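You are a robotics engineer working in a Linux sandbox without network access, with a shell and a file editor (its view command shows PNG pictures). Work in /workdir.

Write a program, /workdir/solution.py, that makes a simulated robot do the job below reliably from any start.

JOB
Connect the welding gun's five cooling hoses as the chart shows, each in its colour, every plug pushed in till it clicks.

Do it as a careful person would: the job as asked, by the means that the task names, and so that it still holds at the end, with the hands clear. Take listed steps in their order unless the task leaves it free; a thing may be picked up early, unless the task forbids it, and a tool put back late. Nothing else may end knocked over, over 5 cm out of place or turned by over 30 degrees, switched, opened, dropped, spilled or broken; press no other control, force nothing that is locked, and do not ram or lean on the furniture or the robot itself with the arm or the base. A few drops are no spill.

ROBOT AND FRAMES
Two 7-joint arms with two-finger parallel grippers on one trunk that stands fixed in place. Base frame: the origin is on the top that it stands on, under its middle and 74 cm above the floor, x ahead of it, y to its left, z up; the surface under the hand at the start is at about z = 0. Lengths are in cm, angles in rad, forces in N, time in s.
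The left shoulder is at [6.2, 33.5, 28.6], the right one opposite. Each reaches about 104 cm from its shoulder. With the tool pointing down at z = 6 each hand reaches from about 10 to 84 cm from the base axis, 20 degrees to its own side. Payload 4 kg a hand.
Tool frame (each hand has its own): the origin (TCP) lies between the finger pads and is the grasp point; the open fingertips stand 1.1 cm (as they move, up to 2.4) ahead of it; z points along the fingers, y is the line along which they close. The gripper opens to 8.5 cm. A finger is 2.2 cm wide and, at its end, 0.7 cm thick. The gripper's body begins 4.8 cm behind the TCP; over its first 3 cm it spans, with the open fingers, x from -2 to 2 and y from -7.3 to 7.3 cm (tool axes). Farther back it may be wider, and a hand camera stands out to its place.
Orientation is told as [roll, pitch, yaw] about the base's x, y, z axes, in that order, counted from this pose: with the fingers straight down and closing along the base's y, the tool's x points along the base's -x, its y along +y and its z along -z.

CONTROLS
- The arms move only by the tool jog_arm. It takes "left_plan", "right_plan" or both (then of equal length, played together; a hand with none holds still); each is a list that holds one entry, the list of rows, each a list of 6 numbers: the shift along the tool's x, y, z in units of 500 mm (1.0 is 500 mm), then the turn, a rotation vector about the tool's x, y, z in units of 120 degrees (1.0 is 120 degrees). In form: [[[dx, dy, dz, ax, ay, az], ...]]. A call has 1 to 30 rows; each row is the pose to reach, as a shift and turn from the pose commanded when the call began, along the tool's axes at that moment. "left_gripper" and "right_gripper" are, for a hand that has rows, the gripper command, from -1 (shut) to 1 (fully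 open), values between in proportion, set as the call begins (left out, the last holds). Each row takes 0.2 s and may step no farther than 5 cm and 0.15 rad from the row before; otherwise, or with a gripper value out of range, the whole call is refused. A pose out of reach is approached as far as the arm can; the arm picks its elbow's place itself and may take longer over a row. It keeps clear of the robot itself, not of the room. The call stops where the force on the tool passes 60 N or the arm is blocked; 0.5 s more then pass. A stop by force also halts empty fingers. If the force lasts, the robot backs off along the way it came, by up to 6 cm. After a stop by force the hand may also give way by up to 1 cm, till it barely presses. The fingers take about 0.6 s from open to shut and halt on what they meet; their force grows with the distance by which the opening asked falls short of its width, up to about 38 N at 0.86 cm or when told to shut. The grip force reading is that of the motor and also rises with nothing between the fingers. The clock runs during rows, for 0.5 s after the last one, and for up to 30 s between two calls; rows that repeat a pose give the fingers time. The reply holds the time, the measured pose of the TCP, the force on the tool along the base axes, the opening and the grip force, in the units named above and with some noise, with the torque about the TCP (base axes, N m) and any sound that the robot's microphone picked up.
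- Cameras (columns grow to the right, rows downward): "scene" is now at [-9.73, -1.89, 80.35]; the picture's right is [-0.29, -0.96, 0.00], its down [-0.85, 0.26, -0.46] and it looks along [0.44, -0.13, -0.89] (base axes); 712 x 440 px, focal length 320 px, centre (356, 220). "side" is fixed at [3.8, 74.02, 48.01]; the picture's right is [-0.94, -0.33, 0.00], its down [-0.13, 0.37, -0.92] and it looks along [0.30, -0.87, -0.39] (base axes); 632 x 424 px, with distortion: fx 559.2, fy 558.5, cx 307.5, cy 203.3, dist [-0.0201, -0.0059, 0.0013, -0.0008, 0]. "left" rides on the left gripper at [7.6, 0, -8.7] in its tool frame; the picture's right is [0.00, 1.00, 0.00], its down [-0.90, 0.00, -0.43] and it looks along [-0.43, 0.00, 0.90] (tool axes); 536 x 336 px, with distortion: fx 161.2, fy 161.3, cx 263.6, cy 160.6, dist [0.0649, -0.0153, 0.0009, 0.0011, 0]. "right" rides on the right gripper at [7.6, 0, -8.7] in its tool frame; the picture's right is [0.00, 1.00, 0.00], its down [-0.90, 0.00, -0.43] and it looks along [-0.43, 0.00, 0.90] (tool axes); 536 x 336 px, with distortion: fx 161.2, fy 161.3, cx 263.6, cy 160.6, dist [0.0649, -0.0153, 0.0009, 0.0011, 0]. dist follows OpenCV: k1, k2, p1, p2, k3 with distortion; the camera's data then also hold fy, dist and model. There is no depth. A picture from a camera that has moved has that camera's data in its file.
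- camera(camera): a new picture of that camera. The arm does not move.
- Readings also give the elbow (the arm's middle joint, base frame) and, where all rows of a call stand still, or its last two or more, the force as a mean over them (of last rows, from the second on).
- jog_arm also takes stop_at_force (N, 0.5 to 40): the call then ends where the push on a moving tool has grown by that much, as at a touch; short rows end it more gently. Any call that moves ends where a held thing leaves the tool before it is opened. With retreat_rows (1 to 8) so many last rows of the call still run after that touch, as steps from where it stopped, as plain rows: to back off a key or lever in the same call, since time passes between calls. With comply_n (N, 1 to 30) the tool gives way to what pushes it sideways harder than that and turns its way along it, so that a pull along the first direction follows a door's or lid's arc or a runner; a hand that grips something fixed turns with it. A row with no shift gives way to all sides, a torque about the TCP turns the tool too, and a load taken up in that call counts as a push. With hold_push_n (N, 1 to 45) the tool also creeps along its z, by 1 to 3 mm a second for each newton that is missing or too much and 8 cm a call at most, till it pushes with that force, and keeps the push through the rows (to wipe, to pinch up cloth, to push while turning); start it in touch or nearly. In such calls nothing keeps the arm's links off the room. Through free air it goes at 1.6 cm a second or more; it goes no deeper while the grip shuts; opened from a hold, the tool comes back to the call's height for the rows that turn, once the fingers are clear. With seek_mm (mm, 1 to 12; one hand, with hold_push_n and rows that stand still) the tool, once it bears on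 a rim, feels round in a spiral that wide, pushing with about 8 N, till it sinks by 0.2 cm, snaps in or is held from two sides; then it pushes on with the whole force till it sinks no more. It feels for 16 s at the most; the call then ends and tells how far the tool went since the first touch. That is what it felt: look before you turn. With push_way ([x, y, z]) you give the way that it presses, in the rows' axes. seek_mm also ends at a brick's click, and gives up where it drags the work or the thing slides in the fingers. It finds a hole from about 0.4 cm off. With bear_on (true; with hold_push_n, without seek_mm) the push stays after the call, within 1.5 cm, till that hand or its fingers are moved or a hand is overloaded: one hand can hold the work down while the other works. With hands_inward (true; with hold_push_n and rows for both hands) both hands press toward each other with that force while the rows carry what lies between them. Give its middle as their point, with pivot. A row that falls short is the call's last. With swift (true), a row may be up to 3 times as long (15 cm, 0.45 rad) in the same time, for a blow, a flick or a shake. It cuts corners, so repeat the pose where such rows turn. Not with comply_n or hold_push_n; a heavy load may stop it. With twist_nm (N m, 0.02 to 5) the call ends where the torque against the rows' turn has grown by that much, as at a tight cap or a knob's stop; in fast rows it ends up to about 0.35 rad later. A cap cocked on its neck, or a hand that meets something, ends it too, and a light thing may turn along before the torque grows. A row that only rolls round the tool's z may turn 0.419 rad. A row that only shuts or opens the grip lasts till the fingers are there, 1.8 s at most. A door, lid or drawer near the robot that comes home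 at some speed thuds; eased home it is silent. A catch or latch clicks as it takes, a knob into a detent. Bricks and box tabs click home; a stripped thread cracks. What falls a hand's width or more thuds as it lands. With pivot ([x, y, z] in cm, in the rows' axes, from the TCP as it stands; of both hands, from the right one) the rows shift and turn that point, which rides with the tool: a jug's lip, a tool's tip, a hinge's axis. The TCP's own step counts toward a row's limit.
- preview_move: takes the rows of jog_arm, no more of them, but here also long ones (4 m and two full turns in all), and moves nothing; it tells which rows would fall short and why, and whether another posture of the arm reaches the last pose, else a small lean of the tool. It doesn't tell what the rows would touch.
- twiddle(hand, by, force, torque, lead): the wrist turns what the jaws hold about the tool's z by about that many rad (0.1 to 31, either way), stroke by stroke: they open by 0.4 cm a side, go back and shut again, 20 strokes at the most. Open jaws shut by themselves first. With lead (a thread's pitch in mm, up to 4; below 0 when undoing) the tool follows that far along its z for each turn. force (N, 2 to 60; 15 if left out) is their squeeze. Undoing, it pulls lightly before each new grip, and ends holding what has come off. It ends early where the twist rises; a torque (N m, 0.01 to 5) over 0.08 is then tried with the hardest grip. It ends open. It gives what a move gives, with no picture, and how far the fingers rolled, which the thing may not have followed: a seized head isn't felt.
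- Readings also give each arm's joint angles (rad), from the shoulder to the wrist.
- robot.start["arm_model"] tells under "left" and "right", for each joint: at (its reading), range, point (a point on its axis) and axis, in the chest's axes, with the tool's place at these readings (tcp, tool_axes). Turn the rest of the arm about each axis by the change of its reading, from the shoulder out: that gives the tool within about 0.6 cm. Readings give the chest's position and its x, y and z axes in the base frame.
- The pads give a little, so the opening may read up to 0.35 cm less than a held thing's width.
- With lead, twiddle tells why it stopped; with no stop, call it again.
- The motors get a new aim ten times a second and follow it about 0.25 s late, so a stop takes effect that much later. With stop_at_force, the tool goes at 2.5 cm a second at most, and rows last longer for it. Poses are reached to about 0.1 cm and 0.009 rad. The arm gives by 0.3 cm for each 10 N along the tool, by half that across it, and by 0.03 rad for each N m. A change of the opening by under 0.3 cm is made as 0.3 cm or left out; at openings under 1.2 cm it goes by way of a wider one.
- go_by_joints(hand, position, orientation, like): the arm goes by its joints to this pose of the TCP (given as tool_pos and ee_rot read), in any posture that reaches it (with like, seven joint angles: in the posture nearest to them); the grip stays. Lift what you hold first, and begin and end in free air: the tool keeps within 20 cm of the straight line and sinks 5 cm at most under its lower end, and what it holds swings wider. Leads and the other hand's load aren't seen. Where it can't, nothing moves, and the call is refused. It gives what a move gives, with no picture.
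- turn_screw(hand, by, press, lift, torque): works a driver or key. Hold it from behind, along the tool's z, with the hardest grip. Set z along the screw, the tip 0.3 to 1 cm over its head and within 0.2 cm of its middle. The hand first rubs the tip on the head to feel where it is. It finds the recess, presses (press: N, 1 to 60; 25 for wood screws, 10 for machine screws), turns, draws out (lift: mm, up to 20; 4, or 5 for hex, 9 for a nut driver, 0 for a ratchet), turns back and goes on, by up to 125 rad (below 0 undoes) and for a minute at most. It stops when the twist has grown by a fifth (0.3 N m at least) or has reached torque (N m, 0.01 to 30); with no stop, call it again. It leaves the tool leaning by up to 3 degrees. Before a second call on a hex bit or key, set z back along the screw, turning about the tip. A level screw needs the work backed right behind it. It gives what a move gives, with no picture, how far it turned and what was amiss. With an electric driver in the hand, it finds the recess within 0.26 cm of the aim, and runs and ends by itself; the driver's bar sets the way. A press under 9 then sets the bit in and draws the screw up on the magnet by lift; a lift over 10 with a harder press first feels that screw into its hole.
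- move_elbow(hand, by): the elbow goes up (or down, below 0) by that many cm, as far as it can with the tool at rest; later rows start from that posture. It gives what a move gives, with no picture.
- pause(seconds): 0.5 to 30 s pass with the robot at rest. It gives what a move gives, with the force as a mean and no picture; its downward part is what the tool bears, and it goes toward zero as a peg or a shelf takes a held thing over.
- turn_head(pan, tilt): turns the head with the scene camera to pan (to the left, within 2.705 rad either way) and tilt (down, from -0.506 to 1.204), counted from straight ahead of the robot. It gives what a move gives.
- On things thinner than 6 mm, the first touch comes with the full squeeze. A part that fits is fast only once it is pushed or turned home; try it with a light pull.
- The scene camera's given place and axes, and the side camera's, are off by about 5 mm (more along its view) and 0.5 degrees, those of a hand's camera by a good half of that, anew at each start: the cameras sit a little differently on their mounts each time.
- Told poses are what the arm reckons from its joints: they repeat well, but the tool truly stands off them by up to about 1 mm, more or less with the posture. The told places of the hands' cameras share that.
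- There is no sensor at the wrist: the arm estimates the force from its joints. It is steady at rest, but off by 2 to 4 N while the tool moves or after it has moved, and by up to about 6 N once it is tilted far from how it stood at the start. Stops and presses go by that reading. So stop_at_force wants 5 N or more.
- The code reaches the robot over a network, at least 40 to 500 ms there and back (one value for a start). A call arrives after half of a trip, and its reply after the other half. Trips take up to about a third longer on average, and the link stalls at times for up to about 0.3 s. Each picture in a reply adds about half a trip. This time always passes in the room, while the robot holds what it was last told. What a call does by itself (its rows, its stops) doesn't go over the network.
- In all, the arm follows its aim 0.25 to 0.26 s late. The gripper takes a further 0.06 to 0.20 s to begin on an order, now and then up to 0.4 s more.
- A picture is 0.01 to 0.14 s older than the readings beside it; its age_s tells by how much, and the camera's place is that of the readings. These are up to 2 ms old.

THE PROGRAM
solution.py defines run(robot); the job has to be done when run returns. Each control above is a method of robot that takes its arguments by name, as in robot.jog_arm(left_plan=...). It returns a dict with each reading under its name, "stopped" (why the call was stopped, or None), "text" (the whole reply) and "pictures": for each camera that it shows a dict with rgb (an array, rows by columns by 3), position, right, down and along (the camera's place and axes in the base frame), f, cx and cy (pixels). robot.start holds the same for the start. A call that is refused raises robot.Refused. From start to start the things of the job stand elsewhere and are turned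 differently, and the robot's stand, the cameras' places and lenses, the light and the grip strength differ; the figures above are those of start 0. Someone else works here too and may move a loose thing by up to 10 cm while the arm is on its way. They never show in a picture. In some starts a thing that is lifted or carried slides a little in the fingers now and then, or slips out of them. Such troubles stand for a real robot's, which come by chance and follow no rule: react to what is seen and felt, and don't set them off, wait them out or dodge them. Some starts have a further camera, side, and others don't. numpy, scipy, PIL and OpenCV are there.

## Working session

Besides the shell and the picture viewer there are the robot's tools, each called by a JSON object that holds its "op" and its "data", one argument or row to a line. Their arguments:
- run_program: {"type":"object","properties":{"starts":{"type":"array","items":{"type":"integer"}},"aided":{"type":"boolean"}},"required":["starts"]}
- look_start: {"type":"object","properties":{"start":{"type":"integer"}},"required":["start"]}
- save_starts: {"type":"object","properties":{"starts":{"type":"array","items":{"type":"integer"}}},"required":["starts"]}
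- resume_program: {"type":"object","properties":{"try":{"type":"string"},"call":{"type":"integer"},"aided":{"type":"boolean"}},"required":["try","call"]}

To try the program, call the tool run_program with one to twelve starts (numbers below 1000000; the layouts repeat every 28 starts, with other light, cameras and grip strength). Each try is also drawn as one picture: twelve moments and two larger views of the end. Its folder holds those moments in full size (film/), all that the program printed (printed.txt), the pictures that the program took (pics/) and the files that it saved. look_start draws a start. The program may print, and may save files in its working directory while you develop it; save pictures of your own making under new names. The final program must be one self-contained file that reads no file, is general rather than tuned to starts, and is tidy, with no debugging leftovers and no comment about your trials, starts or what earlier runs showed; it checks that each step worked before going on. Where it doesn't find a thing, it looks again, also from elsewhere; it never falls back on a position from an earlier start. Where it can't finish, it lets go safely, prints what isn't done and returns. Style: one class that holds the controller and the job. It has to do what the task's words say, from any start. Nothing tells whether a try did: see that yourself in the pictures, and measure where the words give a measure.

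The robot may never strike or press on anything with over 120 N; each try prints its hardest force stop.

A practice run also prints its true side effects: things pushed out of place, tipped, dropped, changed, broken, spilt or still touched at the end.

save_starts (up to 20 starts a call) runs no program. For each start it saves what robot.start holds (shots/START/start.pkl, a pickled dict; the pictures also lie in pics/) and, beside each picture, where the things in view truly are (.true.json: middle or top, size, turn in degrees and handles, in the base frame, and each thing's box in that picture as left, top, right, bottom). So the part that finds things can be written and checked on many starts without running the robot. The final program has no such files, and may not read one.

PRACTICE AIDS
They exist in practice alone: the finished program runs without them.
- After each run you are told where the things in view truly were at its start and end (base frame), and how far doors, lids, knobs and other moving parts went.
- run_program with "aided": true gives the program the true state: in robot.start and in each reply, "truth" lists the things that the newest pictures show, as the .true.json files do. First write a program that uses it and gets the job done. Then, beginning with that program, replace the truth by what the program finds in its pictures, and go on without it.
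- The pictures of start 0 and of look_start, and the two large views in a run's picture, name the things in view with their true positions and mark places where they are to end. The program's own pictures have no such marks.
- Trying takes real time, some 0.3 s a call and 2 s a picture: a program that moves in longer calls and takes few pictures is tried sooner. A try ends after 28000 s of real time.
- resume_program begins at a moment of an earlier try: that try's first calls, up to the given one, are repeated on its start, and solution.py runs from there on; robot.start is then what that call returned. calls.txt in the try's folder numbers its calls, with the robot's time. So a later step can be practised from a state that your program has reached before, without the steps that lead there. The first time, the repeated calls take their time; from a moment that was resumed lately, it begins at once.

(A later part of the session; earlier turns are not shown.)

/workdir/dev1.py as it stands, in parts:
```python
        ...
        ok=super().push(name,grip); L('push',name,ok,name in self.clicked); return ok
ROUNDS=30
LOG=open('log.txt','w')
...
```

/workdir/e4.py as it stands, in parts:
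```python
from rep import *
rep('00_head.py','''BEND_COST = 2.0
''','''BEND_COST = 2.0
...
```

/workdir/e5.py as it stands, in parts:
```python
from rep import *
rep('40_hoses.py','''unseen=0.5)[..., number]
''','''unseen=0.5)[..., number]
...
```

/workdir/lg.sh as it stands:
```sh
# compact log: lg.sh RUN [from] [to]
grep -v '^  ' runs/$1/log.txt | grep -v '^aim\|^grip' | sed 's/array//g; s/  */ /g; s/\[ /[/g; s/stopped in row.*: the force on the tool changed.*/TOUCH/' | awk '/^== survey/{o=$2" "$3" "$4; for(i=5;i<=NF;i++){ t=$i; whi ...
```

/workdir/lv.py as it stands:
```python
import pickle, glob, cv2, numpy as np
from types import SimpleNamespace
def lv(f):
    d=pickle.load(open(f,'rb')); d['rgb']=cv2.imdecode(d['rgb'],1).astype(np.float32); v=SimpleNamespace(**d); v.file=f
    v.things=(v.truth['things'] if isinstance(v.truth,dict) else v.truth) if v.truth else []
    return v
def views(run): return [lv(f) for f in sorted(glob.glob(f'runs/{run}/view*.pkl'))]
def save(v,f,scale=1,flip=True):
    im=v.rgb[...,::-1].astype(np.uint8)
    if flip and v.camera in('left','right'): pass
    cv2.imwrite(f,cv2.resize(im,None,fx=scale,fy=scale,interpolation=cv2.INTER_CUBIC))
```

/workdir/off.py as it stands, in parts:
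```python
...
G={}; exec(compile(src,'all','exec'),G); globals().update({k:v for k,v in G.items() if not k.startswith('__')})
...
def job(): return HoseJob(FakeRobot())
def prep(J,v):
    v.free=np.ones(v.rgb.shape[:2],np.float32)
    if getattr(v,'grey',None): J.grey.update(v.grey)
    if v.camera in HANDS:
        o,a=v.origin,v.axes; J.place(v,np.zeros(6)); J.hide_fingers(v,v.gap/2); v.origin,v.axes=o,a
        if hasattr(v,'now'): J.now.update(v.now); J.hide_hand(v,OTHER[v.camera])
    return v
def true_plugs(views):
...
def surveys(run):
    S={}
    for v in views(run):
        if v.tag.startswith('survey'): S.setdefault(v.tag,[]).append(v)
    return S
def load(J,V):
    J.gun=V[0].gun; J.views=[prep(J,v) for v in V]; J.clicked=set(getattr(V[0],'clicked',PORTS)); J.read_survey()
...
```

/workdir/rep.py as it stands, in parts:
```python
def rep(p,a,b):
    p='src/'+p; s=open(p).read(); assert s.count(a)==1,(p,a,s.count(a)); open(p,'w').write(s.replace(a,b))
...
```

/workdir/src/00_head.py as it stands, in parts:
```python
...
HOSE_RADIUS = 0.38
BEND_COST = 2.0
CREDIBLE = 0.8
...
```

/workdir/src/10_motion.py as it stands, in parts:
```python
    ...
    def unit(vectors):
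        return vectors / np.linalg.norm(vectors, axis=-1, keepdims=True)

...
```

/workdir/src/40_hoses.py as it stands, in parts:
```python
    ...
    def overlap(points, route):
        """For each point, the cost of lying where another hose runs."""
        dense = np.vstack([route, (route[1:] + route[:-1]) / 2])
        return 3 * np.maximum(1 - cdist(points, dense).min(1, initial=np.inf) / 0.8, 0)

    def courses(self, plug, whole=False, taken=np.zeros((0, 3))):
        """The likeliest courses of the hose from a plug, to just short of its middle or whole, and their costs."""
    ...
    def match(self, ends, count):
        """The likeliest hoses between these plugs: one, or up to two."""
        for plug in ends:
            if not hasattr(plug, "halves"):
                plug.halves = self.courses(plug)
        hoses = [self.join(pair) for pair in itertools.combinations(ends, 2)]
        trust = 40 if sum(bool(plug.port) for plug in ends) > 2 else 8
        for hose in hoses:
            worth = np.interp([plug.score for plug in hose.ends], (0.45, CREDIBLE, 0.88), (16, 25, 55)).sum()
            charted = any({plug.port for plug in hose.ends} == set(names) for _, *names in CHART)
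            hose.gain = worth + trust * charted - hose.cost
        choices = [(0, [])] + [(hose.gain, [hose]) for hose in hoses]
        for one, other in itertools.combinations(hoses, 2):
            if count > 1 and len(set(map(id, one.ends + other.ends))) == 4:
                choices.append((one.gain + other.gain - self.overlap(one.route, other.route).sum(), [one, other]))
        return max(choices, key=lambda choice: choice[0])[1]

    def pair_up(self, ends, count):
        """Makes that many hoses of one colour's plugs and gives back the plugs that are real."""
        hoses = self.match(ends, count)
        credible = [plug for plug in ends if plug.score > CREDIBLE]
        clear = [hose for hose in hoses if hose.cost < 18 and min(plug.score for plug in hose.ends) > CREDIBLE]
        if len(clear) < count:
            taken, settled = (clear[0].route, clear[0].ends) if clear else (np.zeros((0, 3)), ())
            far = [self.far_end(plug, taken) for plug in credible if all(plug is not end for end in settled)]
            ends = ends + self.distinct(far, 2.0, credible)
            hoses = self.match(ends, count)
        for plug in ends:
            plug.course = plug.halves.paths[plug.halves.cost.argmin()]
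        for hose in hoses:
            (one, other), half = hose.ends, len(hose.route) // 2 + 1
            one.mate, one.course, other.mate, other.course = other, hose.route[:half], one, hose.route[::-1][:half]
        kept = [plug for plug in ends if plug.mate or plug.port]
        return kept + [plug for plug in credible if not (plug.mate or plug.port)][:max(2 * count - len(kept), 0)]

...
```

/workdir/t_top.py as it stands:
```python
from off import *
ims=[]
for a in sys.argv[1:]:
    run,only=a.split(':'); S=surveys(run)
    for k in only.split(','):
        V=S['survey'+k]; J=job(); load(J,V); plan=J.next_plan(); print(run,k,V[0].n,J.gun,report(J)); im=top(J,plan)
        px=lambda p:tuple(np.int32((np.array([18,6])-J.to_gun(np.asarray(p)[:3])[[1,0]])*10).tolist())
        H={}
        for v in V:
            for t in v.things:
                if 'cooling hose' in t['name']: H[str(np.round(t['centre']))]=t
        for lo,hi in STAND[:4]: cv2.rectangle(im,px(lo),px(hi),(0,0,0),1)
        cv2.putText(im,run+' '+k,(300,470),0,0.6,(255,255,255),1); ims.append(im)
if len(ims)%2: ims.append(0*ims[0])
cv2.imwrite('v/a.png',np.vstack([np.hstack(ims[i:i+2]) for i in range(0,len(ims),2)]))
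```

View /workdir/v/a.png

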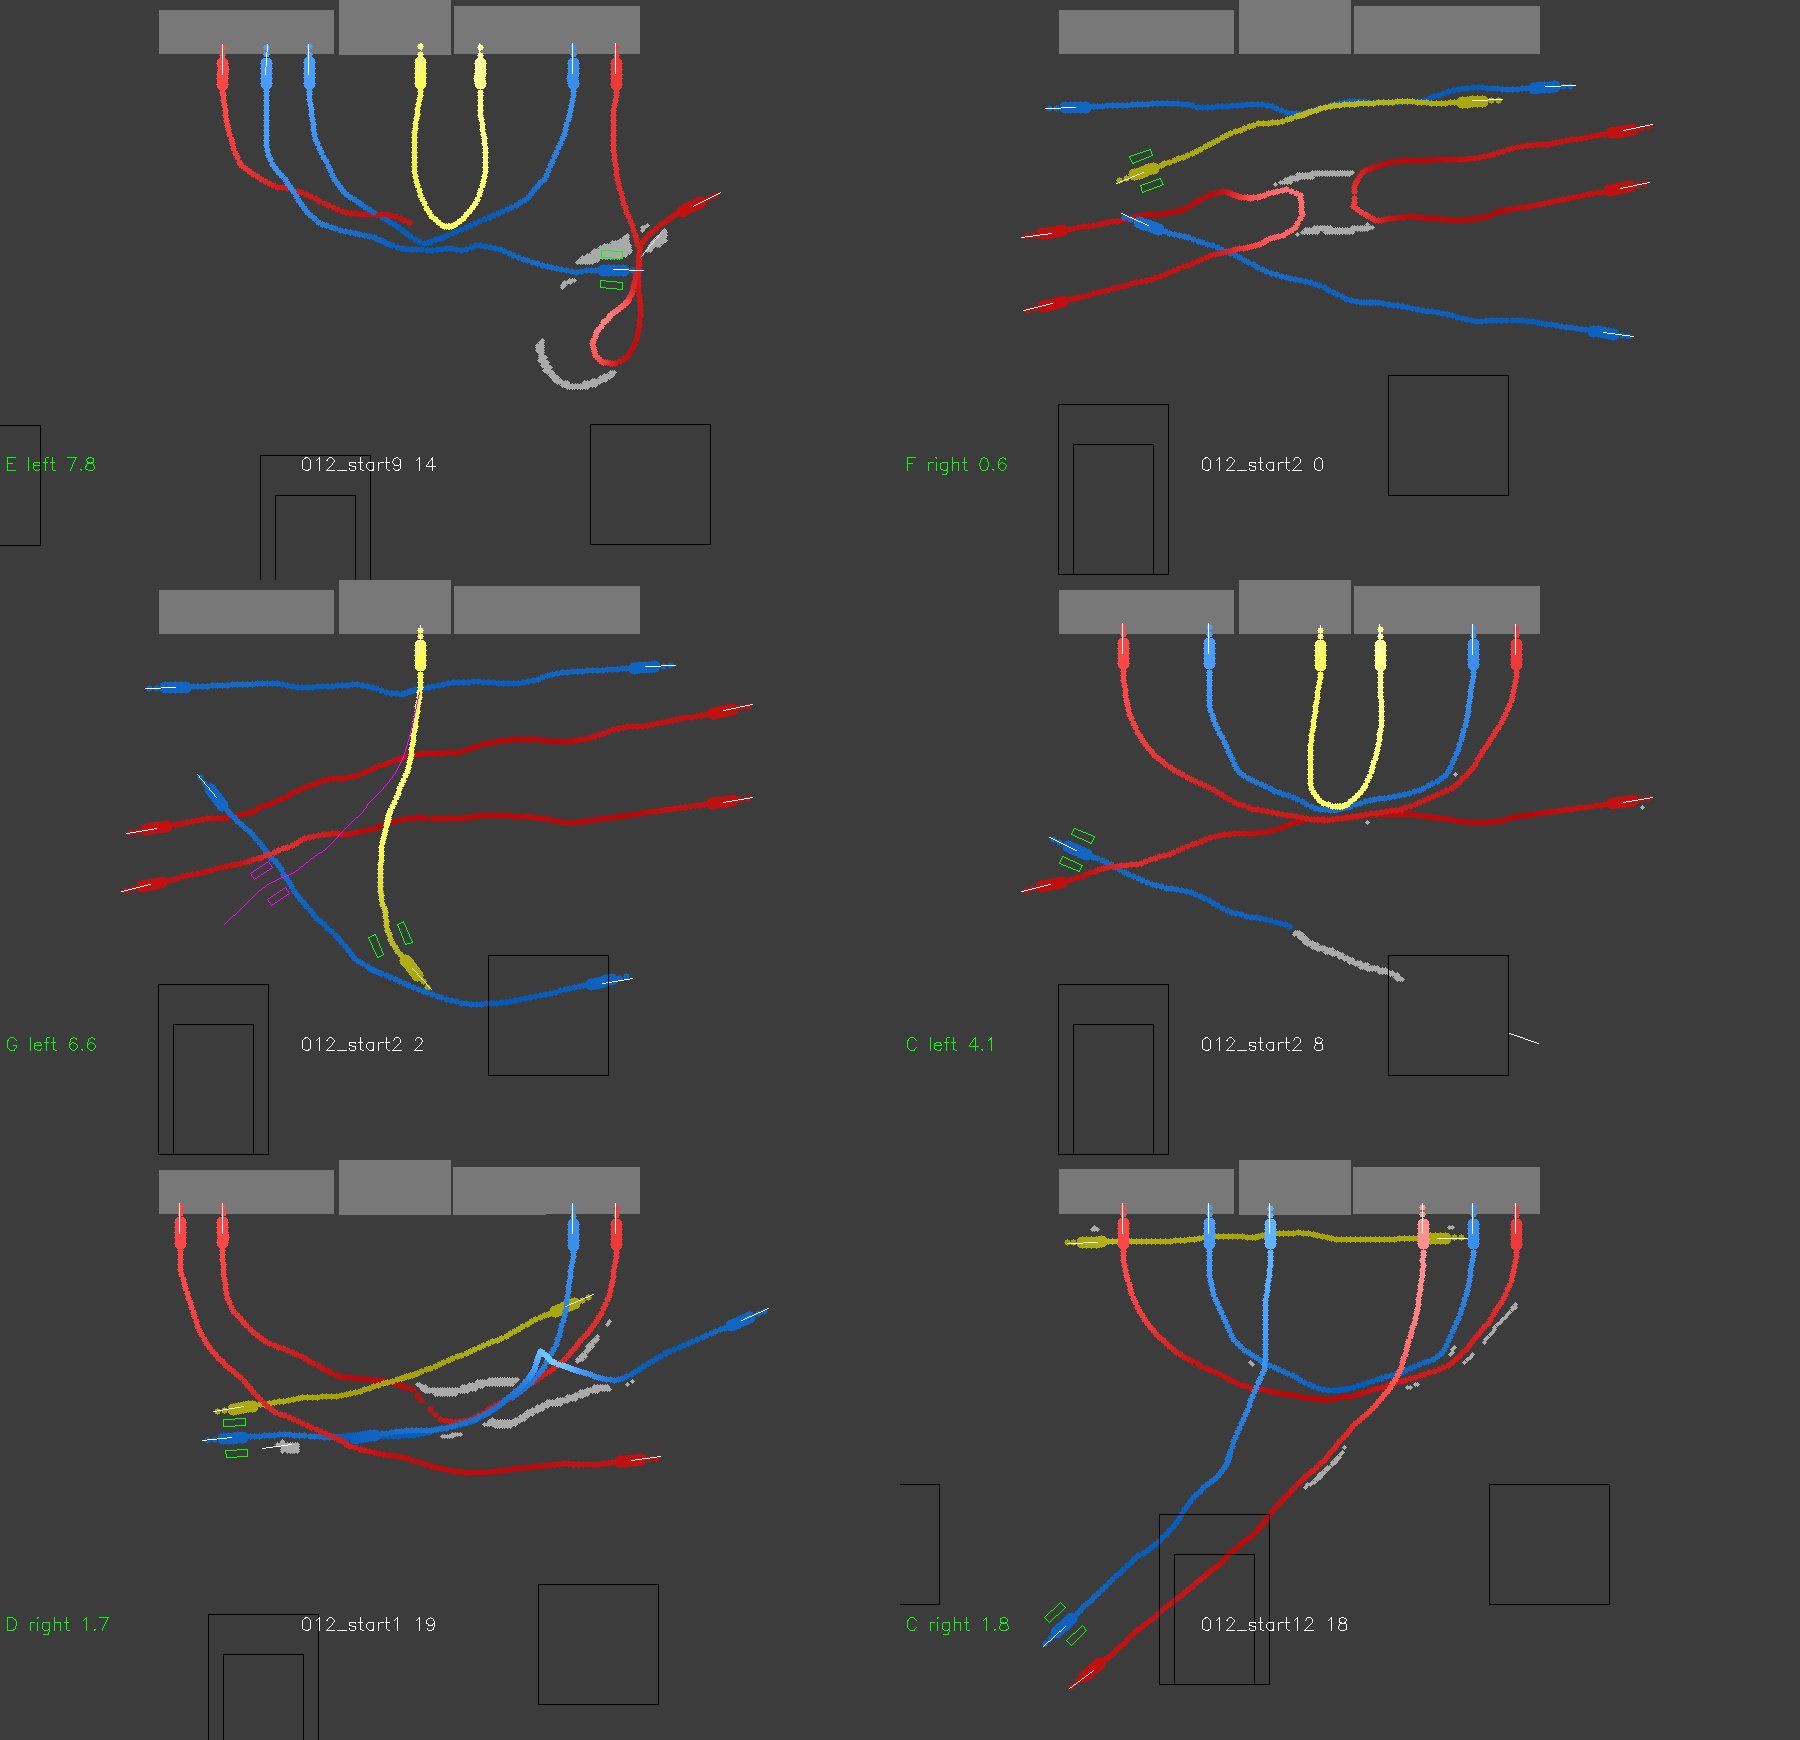

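```bash
cd /workdir; cat > t_pair.py <<'EOF'
from off import *
import off
rows=[]
def join(J,one,other,B,sig):
    gap = other.paths[None, :, -1] - one.paths[:, None, -1]
    span = np.linalg.norm(gap, axis=-1) + 1e-6
    out, back = (J.unit(half.paths[:, -1] - half.paths[:, -2]) for half in (one, other))
    bends = 2 * (2 - (gap * (out[:, None] - back)).sum(-1) / span)
    R=[]
    for s in sig:
        cost = one.cost[:, None] + other.cost + B * bends + ((span - one.step) / s) ** 2
        first, second = np.unravel_index(cost.argmin(), cost.shape)
        R.append((cost.min(),np.vstack([one.paths[first],other.paths[second,::-1]]),span[first,second]-one.step))
    return R
for run in sys.argv[2:]:
    for k,(tag,V) in enumerate(surveys(run).items()):
        if k%2==0 or k>17: 
          J=job(); J.gun=V[0].gun; J.views=[prep(J,v) for v in V]; T=true_plugs(J.views)
          for colour in ('red','blue'):
            E=[t for t in T if t.colour==colour]
            if len(E)!=4 or len({t.hose for t in E})!=2: continue
            for B in (2,5,10):
                off.G['BEND_COST']=B; H=[J.courses(t) for t in E]; sig=(0.5,0.9,1.4)
                P={p:join(J,H[p[0]],H[p[1]],B,sig) for p in itertools.combinations(range(4),2)}
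                for i,s in enumerate(sig):
                    tot={}
                    for a,b in (((0,1),(2,3)),((0,2),(1,3)),((0,3),(1,2))):
                        ok=E[a[0]].hose==E[a[1]].hose; c=P[a][i][0]+P[b][i][0]; ov=J.overlap(P[a][i][1],P[b][i][1]).sum()
                        tot.setdefault(ok,[]).append((c,ov,P[a][i][0],P[b][i][0],P[a][i][2],P[b][i][2]))
                    rows.append((run,tag,colour,B,s,tot))
        for v in V:
            for kk in ('hues','free','rgb'): vars(v).pop(kk,None)
    pickle.dump(rows,open(sys.argv[1],'wb'))
EOF
(python3 t_pair.py v/p1.pkl 012_start{1,2,5,6,7,8} > v/j1.txt 2>&1 &
python3 t_pair.py v/p2.pkl 012_start{9,10,11,12,13,4} > v/j2.txt 2>&1; wait); cat v/j1.txt v/j2.txt
cat > t_pair2.py <<'EOF'
import pickle,numpy as np
np.set_printoptions(precision=1,suppress=True,linewidth=200)
R=pickle.load(open('v/p1.pkl','rb'))+pickle.load(open('v/p2.pkl','rb'))
for B in sorted({r[3] for r in R}):
  for s in sorted({r[4] for r in R}):
    S=[r for r in R if r[3]==B and r[4]==s and True in r[5]]
    out=[]
    for w in (0,1):
        m=np.array([min(c[0]+w*c[1] for c in r[5][False])-(r[5][True][0][0]+w*r[5][True][0][1]) for r in S]); out.append(np.sort(m)[:6].tolist() and np.r_[np.sort(m)[:5],np.percentile(m,[10,50])])
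    tc=np.ravel([r[5][True][0][2:4] for r in S]); sp=np.ravel([r[5][True][0][4:6] for r in S])
    print(B,s,len(S),'margin',*out,'true',np.percentile(tc,[50,90,97]),'span',np.percentile(sp,[3,50,97]))
EOF
python3 t_pair2.py
```

```text
Still running in the background as job /tmp/bash_jobs.1000/585d575b20b7 (pid 4751).
```

```bash
cat /tmp/bash_jobs.1000/585d575b20b7/stdout /tmp/bash_jobs.1000/585d575b20b7/stderr
```

```text
2 0.5 287 margin [-8.8 -5.4 -3.5 -0.6  0.5 15.9 42. ] [-8.8 -5.4 -3.8 -2.2 -0.8 13.7 41.1] true [ 6.6 16.2 23.3] span [-0.1  0.2  0.9]
2 0.9 287 margin [ 0.2  1.7  2.   2.5  2.7 13.4 35.4] [-6.1 -3.6 -3.2 -2.6 -2.4 11.5 35.3] true [ 6.4 15.4 20.9] span [-0.2  0.2  1. ]
2 1.4 287 margin [ 0.   1.3  1.5  1.6  1.6 11.6 29.6] [-24.4 -10.2  -8.   -7.4  -7.2   9.1  29.6] true [ 6.3 15.  20.4] span [-0.2  0.2  1.2]
5 0.5 287 margin [ 1.3  4.6  4.7  6.3  7.1 26.7 64.3] [ 0.7  3.7  6.2  7.7  8.  25.7 62.8] true [ 9.2 19.5 24.3] span [-0.3  0.1  0.5]
5 0.9 287 margin [ 1.1  2.5  2.6  3.5  3.6 21.9 55.3] [-0.9  0.3  0.5  1.8  1.8 19.4 53.9] true [ 9.2 19.3 23.8] span [-0.3  0.1  0.6]
5 1.4 287 margin [ 1.   1.4  2.1  2.3  2.7 18.1 41.5] [-8.4 -7.2 -6.9 -6.2 -5.9 16.4 43.1] true [ 9.1 19.2 23.5] span [-0.3  0.1  0.7]
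10 0.5 287 margin [-13.4  -6.9   4.5   6.4   9.2  35.2  82.3] [-13.4  -5.5   2.9   5.3   8.9  32.1  81.4] true [13.  24.1 29.5] span [-0.4 -0.   0.4]
10 0.9 287 margin [-24.7  -1.    3.8   5.3   6.9  29.   66.8] [-26.   -8.6   2.2   4.3   4.4  24.7  66.8] true [12.9 24.  29.4] span [-0.5 -0.   0.4]
10 1.4 287 margin [-11.7   1.2   3.7   4.9   5.5  23.5  50.8] [-11.   -9.4  -0.6   0.6   1.1  19.5  51.6] true [12.8 23.8 29.3] span [-0.5 -0.   0.5]
```

```bash
cd /workdir; python3 - <<'EOF'
from rep import *
rep('00_head.py','BEND_COST = 2.0','BEND_COST = 5.0')
rep('40_hoses.py','hose.cost < 18','hose.cost < 22')
rep('40_hoses.py','(16, 25, 55)','(18, 27, 57)')
EOF
cat src/*.py dev1.py | sed 's/^ROUNDS=30/ROUNDS=4/' > solution.py; python3 -m pyflakes solution.py 2>&1 | head; python3 -c "import ast;ast.parse(open('solution.py').read())"
```

```text
python3.13: No module named pyflakes
```

{"op": "run_program", "data": {
  "starts": [10,12,8,1],
  "aided": true
}}

```text
start 10: the program ran to its end; ended at 440 s after 252 calls; force stops 0; side effects: none; picture: runs/013_start10/film.png
truly, at the start (base frame, cm): blue cooling hose middle [19.1, -13.0, 0.4]; blue hose plug middle [18.5, 10.9, 0.8], turned -175.0 degrees; blue hose plug middle [20.1, -36.9, 0.8], turned 1.0 degrees; blue cooling hose middle [25.8, -14.1, 0.4]; blue hose plug middle [24.9, 9.8, 0.8], turned -179.0 degrees; blue hose plug middle [27.7, -37.9, 0.8], turned 7.0 degrees; yellow cooling hose middle [37.1, -11.6, 0.5]; yellow hose plug middle [36.8, 5.8, 0.8], turned 169.0 degrees; yellow hose plug middle [36.7, -29.0, 0.8], turned 172.0 degrees; red cooling hose middle [14.8, -15.7, 0.4]; red hose plug middle [10.8, 13.4, 0.8], turned 8.0 degrees; red hose plug middle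 [18.2, -45.0, 0.8], turned 8.0 degrees; red cooling hose middle [31.9, -10.9, 0.4]; red hose plug middle [30.7, 18.4, 0.8], turned 5.0 degrees; red hose plug middle [32.0, -40.3, 0.8], turned 2.0 degrees
truly, at the end (base frame, cm): blue cooling hose middle [19.0, -13.0, 0.4]; blue hose plug middle [18.6, 10.9, 0.8], turned -175.0 degrees; blue hose plug middle [20.1, -36.9, 0.8], turned 2.0 degrees; blue cooling hose middle [23.1, -16.2, 1.9]; blue hose plug middle [37.5, -4.4, 4.5], turned -32.0 degrees; blue hose plug middle [25.7, -36.9, 0.8], turned 27.0 degrees; yellow cooling hose middle [27.9, -18.3, 7.4]; yellow hose plug middle [37.5, -15.4, 6.0], turned 90.0 degrees; yellow hose plug middle [37.5, -21.5, 9.2], turned 90.0 degrees; red cooling hose middle [14.8, -15.7, 0.4]; red hose plug middle [10.8, 13.4, 0.8], turned 8.0 degrees; red hose plug middle [18.2, -45.0, 0.8], turned 8.0 degrees; red cooling hose middle [31.8, -11.1, 0.4]; red hose plug middle [30.7, 18.3, 0.8], turned -1.0 degrees; red hose plug middle [31.4, -40.5, 0.8], turned -2.0 degrees; wiper caddy middle [31.5, 34.0, 3.0], turned -90.0 degrees
Port G: the fingers do not hold what they should.
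Not done: D-J, B-K, C-E, A-H

start 12: the program ran to its end; ended at 491 s after 264 calls; force stops 0; side effects: none; picture: runs/013_start12/film.png
truly, at the start (base frame, cm): blue cooling hose middle [24.0, -13.4, 0.4]; blue hose plug middle [18.9, 10.0, 0.8], turned -169.0 degrees; blue hose plug middle [30.3, -36.5, 0.8], turned 17.0 degrees; blue cooling hose middle [31.7, -5.8, 0.4]; blue hose plug middle [29.5, 18.0, 0.8], turned -176.0 degrees; blue hose plug middle [35.0, -29.5, 0.8], turned 10.0 degrees; yellow cooling hose middle [36.7, -5.3, 0.5]; yellow hose plug middle [36.2, 12.1, 0.8], turned 170.0 degrees; yellow hose plug middle [36.6, -22.7, 0.8], turned 173.0 degrees; red cooling hose middle [14.1, -18.1, 0.4]; red hose plug middle [12.8, 11.3, 0.8], turned 5.0 degrees; red hose plug middle [14.3, -47.5, 0.8], turned 3.0 degrees; red cooling hose middle [18.2, -8.3, 0.4]; red hose plug middle [17.5, 21.1, 0.8], turned 4.0 degrees; red hose plug middle [17.8, -37.7, 0.8], turned 1.0 degrees
truly, at the end (base frame, cm): blue cooling hose middle [22.7, -14.1, 0.4]; blue hose plug middle [19.0, 9.4, 0.8], turned -173.0 degrees; blue hose plug middle [30.4, -36.5, 0.8], turned 22.0 degrees; blue cooling hose middle [24.8, -11.8, 1.9]; blue hose plug middle [37.5, 0.6, 4.5], turned 9.0 degrees; blue hose plug middle [30.5, -31.6, 0.9], turned 49.0 degrees; yellow cooling hose middle [28.1, -13.6, 6.7]; yellow hose plug middle [37.5, -10.4, 6.0], turned -92.0 degrees; yellow hose plug middle [37.5, -16.5, 9.2], turned -89.0 degrees; red cooling hose middle [14.1, -18.1, 0.4]; red hose plug middle [12.8, 11.3, 0.8], turned -175.0 degrees; red hose plug middle [14.3, -47.5, 0.8], turned 2.0 degrees; red cooling hose middle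 [18.2, -8.3, 0.4]; red hose plug middle [17.5, 21.1, 0.8], turned 3.0 degrees; red hose plug middle [17.8, -37.7, 0.8], turned 1.0 degrees; wiper caddy middle [31.5, 39.0, 3.0], turned -90.0 degrees
Not done: D-J, B-K, C-E, A-H

start 8: the program ran to its end; ended at 382 s after 236 calls; force stops 0; side effects: none; picture: runs/013_start8/film.png
truly, at the start (base frame, cm): blue cooling hose middle [26.5, -20.4, 0.4]; blue hose plug middle [26.5, 3.5, 0.8], turned 179.0 degrees; blue hose plug middle [27.5, -44.3, 0.8], turned 4.0 degrees; blue cooling hose middle [44.8, -38.4, 0.4]; blue hose plug middle [46.5, -14.5, 0.8], turned -165.0 degrees; blue hose plug middle [44.2, -62.3, 0.8], turned -3.0 degrees; yellow cooling hose middle [47.2, -28.1, 0.9]; yellow hose plug middle [43.9, -11.0, 0.9], turned 18.0 degrees; yellow hose plug middle [48.3, -45.4, 0.8], turned 178.0 degrees; red cooling hose middle [23.8, -33.3, 0.4]; red hose plug middle [22.2, -4.0, 0.8], turned 6.0 degrees; red hose plug middle [24.3, -62.7, 0.8], turned 3.0 degrees; red cooling hose middle [45.1, -31.4, 1.2]; red hose plug middle [45.3, -2.2, 0.9], turned 11.0 degrees; red hose plug middle [40.0, -60.2, 0.8], turned 161.0 degrees
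truly, at the end (base frame, cm): blue cooling hose middle [26.5, -20.4, 0.4]; blue hose plug middle [26.5, 3.5, 0.8], turned 179.0 degrees; blue hose plug middle [27.5, -44.3, 0.8], turned 4.0 degrees; blue cooling hose middle [35.6, -33.4, 1.3]; blue hose plug middle [44.0, -15.2, 0.8], turned 133.0 degrees; blue hose plug middle [47.5, -45.8, 3.6], turned -119.0 degrees; yellow cooling hose middle [38.4, -33.5, 5.9]; yellow hose plug middle [47.5, -30.5, 6.0], turned -91.0 degrees; yellow hose plug middle [47.5, -36.5, 9.2], turned -89.0 degrees; red cooling hose middle [23.7, -33.4, 0.4]; red hose plug middle [22.2, -4.0, 0.8], turned -165.0 degrees; red hose plug middle [24.1, -62.8, 0.8], turned 0.0 degrees; red cooling hose middle [33.4, -31.9, 2.4]; red hose plug middle [40.6, -4.1, 0.8], turned -7.0 degrees; red hose plug middle [25.3, -59.2, 0.9], turned 136.0 degrees; caddy end panel middle [41.0, 42.5, 4.5], turned -90.0 degrees
Not done: D-J, B-K, C-E, A-H

start 1: the program ran to its end; ended at 422 s after 226 calls; force stops 0; side effects: none; picture: runs/013_start1/film.png
truly, at the start (base frame, cm): blue cooling hose middle [30.4, -25.7, 0.4]; blue hose plug middle [26.0, -2.4, 0.8], turned -172.0 degrees; blue hose plug middle [39.6, -47.5, 0.8], turned 29.0 degrees; blue cooling hose middle [38.3, -28.8, 0.7]; blue hose plug middle [28.9, -6.8, 0.8], turned -155.0 degrees; blue hose plug middle [46.1, -51.4, 0.8], turned 14.0 degrees; yellow cooling hose middle [45.4, -12.5, 0.5]; yellow hose plug middle [44.0, 4.9, 0.8], turned 174.0 degrees; yellow hose plug middle [46.4, -29.8, 0.8], turned 176.0 degrees; red cooling hose middle [25.5, -16.7, 0.4]; red hose plug middle [22.9, 12.6, 0.8], turned 8.0 degrees; red hose plug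 middle [27.0, -46.0, 0.8], turned 4.0 degrees; red cooling hose middle [36.9, -17.3, 0.6]; red hose plug middle [41.0, 11.7, 0.8], turned -5.0 degrees; red hose plug middle [29.0, -45.5, 0.9], turned 97.0 degrees
truly, at the end (base frame, cm): blue cooling hose middle [30.3, -25.8, 0.4]; blue hose plug middle [26.0, -2.4, 0.8], turned -172.0 degrees; blue hose plug middle [38.7, -48.0, 0.8], turned 25.0 degrees; blue cooling hose middle [33.5, -18.4, 1.4]; blue hose plug middle [46.5, -4.4, 4.3], turned 146.0 degrees; blue hose plug middle [36.2, -40.0, 0.9], turned 40.0 degrees; yellow cooling hose middle [38.0, -18.1, 6.7]; yellow hose plug middle [47.4, -15.4, 6.0], turned -94.0 degrees; yellow hose plug middle [47.5, -21.5, 9.2], turned -90.0 degrees; red cooling hose middle [25.5, -16.7, 0.4]; red hose plug middle [22.9, 12.6, 0.8], turned 7.0 degrees; red hose plug middle [27.0, -46.0, 0.8], turned 3.0 degrees; red cooling hose middle [36.6, -17.2, 0.6]; red hose plug middle [40.7, 11.8, 0.8], turned 175.0 degrees; red hose plug middle [28.8, -45.5, 0.8], turned -10.0 degrees; wiper caddy middle [41.5, 34.0, 3.0], turned -90.0 degrees
Not done: D-J, B-K, C-E, A-H
```

```bash
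cd /workdir; for s in 10 12 8 1; do echo "## $s"; sh lg.sh 013_start$s; done
```

```text
## 10
survey0 t=112 view13
PLAN regripF right [-1.78 -3.45 1.14] [1.57 -0.3 -0.5 ] cost 13.4 2.4 1.6 ('spot', ([-9.78, -6.61, 1.21]), ([1.72, -0.3 , 0. ]))
regrip from [1.05 1.58 -0.3 -0.5 ] 2.05 spot [-9.82 -6.66 1.19] [1.73 -0.3 0. ]
regripped [-9.76 -6.53 0.32] [1.73 0.15 -0. ]
push F True True
survey1 t=196 view27 F
PLAN regripG left [-8.04 -45.94 1.36] [-0.68 0.34 -0.2 ] cost 12.2 2.2 1.6 ('spot', ([-30.7 , -26.15, 0.82]), ([-2.03, 0.3 , 0. ]))
regrip from [1.6 -0.68 0.36 -0.35] 2.2 spot [-31.54 -26.96 1.02] [-2.18 0.3 0. ]
TROUBLE the fingers do not hold what they should
survey2 t=261 view39 F
PLAN connectG left [-34.34 -27.79 0.43] [-2.81 0.3 0. ] cost 2.7 2.4 1.6 
push G False False
push G False False
push G True True
survey3 t=354 view53 F G
PLAN connectD right [-13.47 0.7 0.31] [1.63 0.11 0. ] cost 1.2 2.4 1.6 
push D False False
push D True True
survey4 t=430 view67 D!pair b0.94[-19.8,2.0,0.9]!pair b0.94[-12.8,-45.0,0.9]!pair b0.92[-18.3,-45.0,0.9]!pair F G
## 12
UNWIND right
time_s: 21.1
left_tool_pos: [54.27, 2.46, 32.85]
left_ee_rot: [0.0, 0.0, 0.0]
left_wrist_force: [-0.2, -0.1, 0.0]
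left_torque: [0.04, 0.02, 0.0]
left_finger_gap: 8.51
left_grip_force: 0.0
left_joint angles: [0.475, 0.67, -0.213, 0.845, 0.131, 1.637, 2.508]
left_elbow: [29.4, 21.59, 61.7]
right_tool_pos: [38.47, -32.74, 26.34]
right_ee_rot: [-0.002, -0.002, -3.14]
right_wrist_force: [1.3, 1.0, 0.9]
right_torque: [-0.1, 0.04, -0.03]
right_finger_gap: 2.4
right_grip_force: 0.1
right_joint angles: [0.063, 0.093, 0.066, 1.911, -0.009, 1.14, 0.009]
right_elbow: [10.0, -33.31, 70.5]
chest position: [
survey0 t=137 view13
PLAN regripF right [-2.18 -1.93 0.84] [1.58 -0.02 -0.5 ] cost 10.3 2.4 1.6 ('spot', ([-12.64, -6.58, 0.86]), ([2.33, -0. , 0. ]))
regrip from [0.76 1.6 -0.03 -0.5 ] 2.05 spot [-12.71 -6.7 0.94] [2.35 -0. 0. ]
regripped [-12.62 -6.74 0.32] [2.36 0.15 0. ]
push F False False
push F True True
survey1 t=233 view27 F
PLAN shiftG left [-6.57 -39.35 0.44] [-3.56 -0.2 0. ] cost 12.8 2.4 0.76 ('spot', ([-12.86, -35.06, 0.52]), ([-3.52, -0.2 , 0. ]))
GLIDE FAILED left [25.57, -21.57, 0.52, -3.52, -0.2, 0.0] TOUCH
survey2 t=296 view37 F
PLAN regripG left [-34.74 -24.63 0.43] [-3.08 -0.06 -0.2 ] cost 6.1 2.4 1.6 ('spot', ([-31.05, -28.33, 0.5 ]), ([-2.03, -0. , 0. ]))
regrip from [0.79 -3.07 -0.39 -0.2 ] 2.4 spot [-33.23 -30.46 0.79] [-3.22 -0.3 0. ]
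regripped [-33.68 -30.51 0.53] [-3.21 0.3 -0. ]
push G False False
push G True True
survey3 t=410 view51 F G
PLAN connectD left [-8.88 3.63 0.34] [1.67 0.11 0. ] cost 0.8 2.4 1.6 
push D True True
survey4 t=480 view65 D F G
## 8
survey0 t=62 view7
PLAN regripF right [-4.61 -4.63 0.93] [1.88 -0.36 -0.35] cost 9.8 2.05 1.6 ('spot', ([-8.53, -6.16, 0.96]), ([2.03, -0.3 , 0. ]))
regrip from [0.92 1.89 -0.36 -0.35] 2.05 spot [-8.52 -6.24 0.88] [2.04 -0.3 0. ]
regripped [-8.18 -6.76 0.26] [2.04 0.15 0. ]
push F True True
survey1 t=155 view21 F
PLAN connectG right [-2.3 -37.42 0.52] [-0.26 0.39 0. ] cost 8.8 2.4 1.6 
push G True False
survey2 t=234 view35 F G(0.75)
PLAN connectG right [-2.36 -30. 8.61] [-0. 0.15 0. ] cost 0.4 2.4 1.6 
push G True True
survey3 t=304 view48 F G
PLAN connectJ right [-4.32 -55.22 0.28] [-1.6 0.13 0. ] cost 2.4 2.4 1.6 
push J False False
push J True True
survey4 t=382 view62 J F G
## 1
UNWIND right
time_s: 32.2
left_tool_pos: [35.09, 31.97, 24.34]
left_ee_rot: [-0.029, -0.042, -2.646]
left_wrist_force: [-0.1, -0.7, -1.9]
left_torque: [0.04, 0.12, -0.15]
left_finger_gap: 2.48
left_grip_force: 0.1
left_joint angles: [0.641, 0.073, 0.653, 2.019, -0.042, 1.115, -0.464]
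left_elbow: [9.21, 31.49, 70.51]
right_tool_pos: [38.49, -32.88, 26.45]
right_ee_rot: [0.004, -0.002, -3.138]
right_wrist_force: [0.2, 0.3, 2.0]
right_torque: [0.03, 0.13, 0.08]
right_finger_gap: 2.35
right_grip_force: 0.1
right_joint angles: [0.026, 0.094, 0.026, 1.906, 0.0, 1.143, 0.003]
right_elbow: [10.0, -33.39, 70.5]
che
survey0 t=76 view7
PLAN connectF right [-4.33 -4.28 0.62] [1.65 0.12 -0.24] cost 6.0 2.4 1.6 
push F True True
survey1 t=160 view21 F
PLAN shiftG right [-14.89 -32.57 1.29] [1.51 -0.2 0. ] cost 10.3 2.4 0.76 ('spot', ([-18.64, -21.16, 1.09]), ([0.13, -0.2 , 0. ]))
survey2 t=223 view31 F
PLAN connectG left [-34.13 -17.91 0.55] [-3.41 0.42 0. ] cost 2.7 2.4 1.6 
push G True True
survey3 t=308 view45 F G
PLAN connectD right [-19.25 -15.74 0.68] [2.07 0.43 0.08] cost 3.5 2.4 1.6 
push D True False
UNWIND right
time_s: 380.5
left_tool_pos: [35.08, 31.98, 24.37]
left_ee_rot: [-0.026, -0.044, -2.644]
left_wrist_force: [-0.3, 0.3, 0.2]
left_torque: [-0.05, 0.27, -0.02]
left_finger_gap: 2.44
left_grip_force: 0.0
left_joint angles: [-0.941, 0.206, -1.121, 1.977, 0.195, 1.133, -0.761]
left_elbow: [10.0, 40.01, 69.92]
right_tool_pos: [38.56, -32.84, 26.37]
right_ee_rot: [-0.003, -0.004, 3.14]
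right_wrist_force: [-0.1, 1.9, 1.1]
right_torque: [-0.12, -0.07, -0.1]
right_finger_gap: 2.44
right_grip_force: 0.0
right_joint angles: [0.031, 0.098, 0.037, 1.904, -0.007, 1.143, 0.007]
right_elbow: [10.1, -33.38, 70.
survey4 t=405 view59 D(1.05) F G
```

```bash
cd /workdir; f(){ grep -B$3 -m1 "$2" runs/$1/log.txt | sed 's/ q \[[^]]*\]//' | cut -c1-190; }; f 013_start8 "push G True False" 22; echo; f 013_start1 "push D True False" 24;  grep -A12 "push D True False" runs/013_start1/log.txt | cut -c1-200 | head -14; python3 t_top.py 013_start10:4,1 
```

```text
  172.8 r n=3 st [46.03, -43.88, 0.77, -0.3, 0.34, 0.16] F [0.1, -1.9, -1.5] gap 2.45 {'stop_at_force': 8}
  174.1 r n=2 st [46.04, -43.88, 0.79, -0.3, 0.34, 0.17] F [0.2, -1.6, -0.1] gap 1.6 
  175.8 r n=2 st [45.13, -43.92, 3.07, -0.3, 0.34, 0.17] F [0.6, -2.5, -0.2] gap 1.6 
  178.8 r n=12 st [38.84, -36.44, 12.05, 0.01, 0.44, 0.51] F [1.4, -2.2, -2.1] gap 1.6 
  182.7 l n=15 st [35.17, -23.89, 17.38, 0.0, 0.3, -0.1] F [-1.6, 1.9, -2.0] gap 2.35 
  183.6 l n=1 st [34.99, -23.76, 17.56, 0.0, 0.3, -0.1] F [-1.4, 0.5, -2.0] gap 2.35 
grip view 32 prior [0.24 2.31] 0.451 seen [0.37 2.33] 0.388 true [0.26 2.5 ] 0.091 tip y -0.27 
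  186.0 r n=6 st [42.97, -36.56, 9.01, -0.0, 0.39, 0.0] F [-2.3, -3.6, -2.1] gap 1.6 
  187.0 r n=2 st [44.53, -36.56, 8.93, -0.0, 0.39, 0.0] F [-0.4, -0.6, -0.9] gap 1.6 
  187.7 r n=1 st [44.47, -36.42, 9.02, 0.0, 0.39, 0.0] F [-1.0, -2.5, -1.7] gap 1.6 
  189.3 r n=5 st [45.66, -36.47, 8.92, 0.0, 0.38, 0.0] F [-5.7, -1.3, 3.9] gap 1.6 
  190.6 r n=4 st [46.12, -36.44, 8.93, -0.0, 0.37, 0.0] F [-15.9, -3.1, 1.3] gap 1.6 
  191.6 r n=2 st [46.13, -36.45, 8.93, 0.0, 0.37, 0.0] F [-19.5, -1.2, 3.0] gap 1.6 
  192.5 r n=2 st [46.14, -36.45, 8.92, -0.0, 0.38, -0.0] F [-24.7, -1.6, 2.0] gap 1.6 
  193.5 r n=2 st [46.16, -36.46, 8.94, 0.0, 0.38, -0.0] F [-25.7, -2.3, 2.5] gap 1.6 
  194.4 r n=2 st [46.18, -36.47, 8.95, 0.0, 0.37, 0.0] F [-24.9, -2.4, 1.4] gap 1.6 
  195.4 r n=2 st [46.19, -36.46, 8.93, 0.0, 0.38, -0.0] F [-26.4, 1.0, 4.1] gap 1.6 
  196.3 r n=2 st [46.26, -36.45, 8.98, -0.0, 0.37, -0.0] F [-24.8, 0.5, 0.3] gap 1.6 
  197.4 r n=2 st [46.28, -36.46, 8.97, 0.0, 0.38, -0.0] F [-24.1, -0.5, 1.2] gap 1.6 
  198.8 r n=2 st [46.28, -36.46, 9.01, 0.0, 0.38, -0.0] F [-2.6, -1.5, 0.6] gap 1.55  stops so far: 1 stopped in row 2 (right hand): the arm was blocked; the commanded pose is now the measur
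  199.6 r n=1 st [46.22, -36.45, 9.11, -0.01, 0.34, -0.01] F [1.1, -1.6, 0.9] gap 1.55  stops so far: 1
  200.3 r n=1 st [46.15, -36.45, 9.14, -0.0, 0.28, -0.01] F [0.6, -1.0, 0.0] gap 1.55  stops so far: 1
push G True False

aim view 55 moved [ 0.   -0.02  0.04] err [-0.08 -0.02  0.14] cost 3.6
  326.0 r n=5 st [29.78, -8.16, 2.45, 2.06, 0.56, 0.08] F [0.0, 1.1, 1.5] gap 2.35 
  327.3 r n=3 st [29.32, -7.37, 0.82, 2.06, 0.56, 0.07] F [0.2, 0.7, 0.3] gap 2.35 {'stop_at_force': 8}
  328.5 r n=2 st [29.31, -7.36, 0.84, 2.06, 0.56, 0.08] F [0.6, 1.4, 0.1] gap 1.6 
  329.4 r n=2 st [30.09, -8.47, 3.03, 2.06, 0.56, 0.08] F [2.1, 1.7, -1.0] gap 1.6 
  333.0 r n=15 st [32.93, -7.07, 11.99, 0.97, 0.45, 0.09] F [0.8, 0.0, 1.7] gap 1.6 
  336.6 r n=15 st [38.8, -4.48, 11.93, 0.0, 0.6, -0.01] F [-0.9, 1.3, 2.2] gap 1.6 
  339.1 l n=8 st [35.02, 11.2, 14.25, -0.0, 0.3, -0.1] F [1.5, 1.2, 0.0] gap 2.44 
  341.3 l n=7 st [31.54, 6.19, 11.97, 0.01, -0.0, -0.6] F [1.5, 0.1, 0.5] gap 2.44 
grip view 56 prior [0.29 2.45] 0.599 seen [0.39 2.53] 0.581 true [0.25 2.59] 0.595 tip y 0.02 
  343.1 r n=5 st [42.85, -4.35, 4.34, 0.01, 0.58, 0.01] F [-2.4, 1.3, 1.3] gap 1.6 
  344.4 r n=3 st [44.48, -4.5, 4.42, -0.0, 0.58, -0.0] F [-0.2, 1.8, 3.2] gap 1.6 
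  345.1 r n=1 st [44.49, -4.53, 4.42, -0.0, 0.59, -0.0] F [0.0, 1.9, 3.0] gap 1.6 
  346.9 r n=6 st [45.59, -4.47, 4.37, 0.01, 0.57, -0.0] F [-6.5, 2.8, 3.1] gap 1.6 
  348.3 r n=4 st [45.75, -4.4, 4.14, 0.0, 0.57, -0.0] F [-21.2, 1.0, 4.9] gap 1.55 
  349.3 r n=2 st [45.76, -4.4, 4.11, 0.0, 0.58, -0.01] F [-25.4, 1.1, 5.5] gap 1.55 
  350.2 r n=2 st [45.79, -4.42, 4.08, -0.0, 0.57, -0.0] F [-27.1, 0.1, 7.4] gap 1.55 
  351.2 r n=2 st [45.82, -4.4, 4.03, -0.0, 0.57, 0.0] F [-27.8, 0.8, 8.2] gap 1.55 
  352.1 r n=2 st [45.84, -4.41, 4.01, -0.0, 0.58, -0.0] F [-28.3, 0.5, 8.9] gap 1.55 
  353.1 r n=2 st [45.88, -4.4, 3.98, 0.0, 0.54, 0.0] F [-27.2, 2.2, 6.1] gap 1.55 
  354.1 r n=2 st [45.91, -4.4, 3.96, -0.0, 0.56, -0.0] F [-29.0, 0.5, 8.7] gap 1.55 
  355.6 r n=2 st [45.93, -4.38, 3.99, -0.0, 0.53, 0.0] F [-1.9, 2.2, 3.1] gap 1.55  stops so far: 1 stopped in row 2 (right hand): the arm was blocked; the commanded pose is now the measured
  356.3 r n=1 st [45.94, -4.42, 4.05, 0.01, 0.51, 0.0] F [-0.6, 2.0, 3.4] gap 1.55  stops so far: 1
  357.1 r n=1 st [45.9, -4.42, 4.12, 0.01, 0.49, 0.0] F [1.2, 1.6, 3.4] gap 1.55  stops so far: 1
push D True False
push D True False
  358.6 r n=2 st [45.89, -4.42, 4.12, 0.01, 0.49, 0.0] F [-1.7, 2.3, 0.2] gap 2.44 q [1.4, 0.7, 0.8, 2.1, -1.0, 0.1, 0.1]  stops so far: 1
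  360.2 r n=5 st [43.43, -4.46, 16.83, 0.01, 0.48, 0.01] F [-0.1, 0.4, 2.1] gap 2.44 q [1.8, 0.6, 1.4, 2.1, -0.7, 0.6, -0.1]  stops so far: 1
  363.5 l n=14 st [34.96, 32.05, 21.99, 0.5, -0.05, 0.03] F [-0.6, -0.2, 0.3] gap 2.44 q [-1.1, 0.3, -1.4, 2.0, 0.3, 1.2, -1.0]  stops so far: 1
  367.3 r n=9 st [36.41, -16.87, 24.02, -0.07, -0.11, -0.03] F [-1.3, 3.3, 2.1] gap 2.44 q [1.4, 0.4, 1.4, 1.8, -0.4, 1.4, -0.0]  stops so far: 1
  369.3 r n=7 st [38.13, -19.43, 22.32, -0.57, -0.13, 0.01] F [0.8, 5.1, 1.3] gap 2.44 q [1.3, 0.5, 1.4, 1.8, -0.6, 1.4, -0.2]  stops so far: 1
  372.0 r n=8 st [22.9, -5.54, 22.65, -1.09, 0.09, 0.0] F [-1.1, 1.7, 3.2] gap 2.44 q [2.2, 0.7, 1.8, 1.9, -0.6, 1.4, -1.3]  stops so far: 1
UNWIND right
  376.4 r n=19 st [38.57, -32.9, 23.99, -0.0, 0.0, 0.0] F [-1.3, 2.8, 1.4] gap 2.44 q [1.1, 0.2, 1.3, 1.9, -0.2, 1.2, 0.3]  stops so far: 1
time_s: 380.5
left_tool_pos: [35.08, 31.98, 24.37]
left_ee_rot: [-0.026, -0.044, -2.644]
left_wrist_force: [-0.3, 0.3, 0.2]
013_start10 4 67 [38.54  8.46 -0.  ] r0.95 r0.94 r0.94 r0.93 D!pair b0.94!pair b0.94!pair b0.92!pair F G
013_start10 1 27 [38.54  8.46 -0.  ] r0.95 r0.95 r0.95 r0.89 b0.94 b0.94 b0.93 b0.89 F y0.92
```

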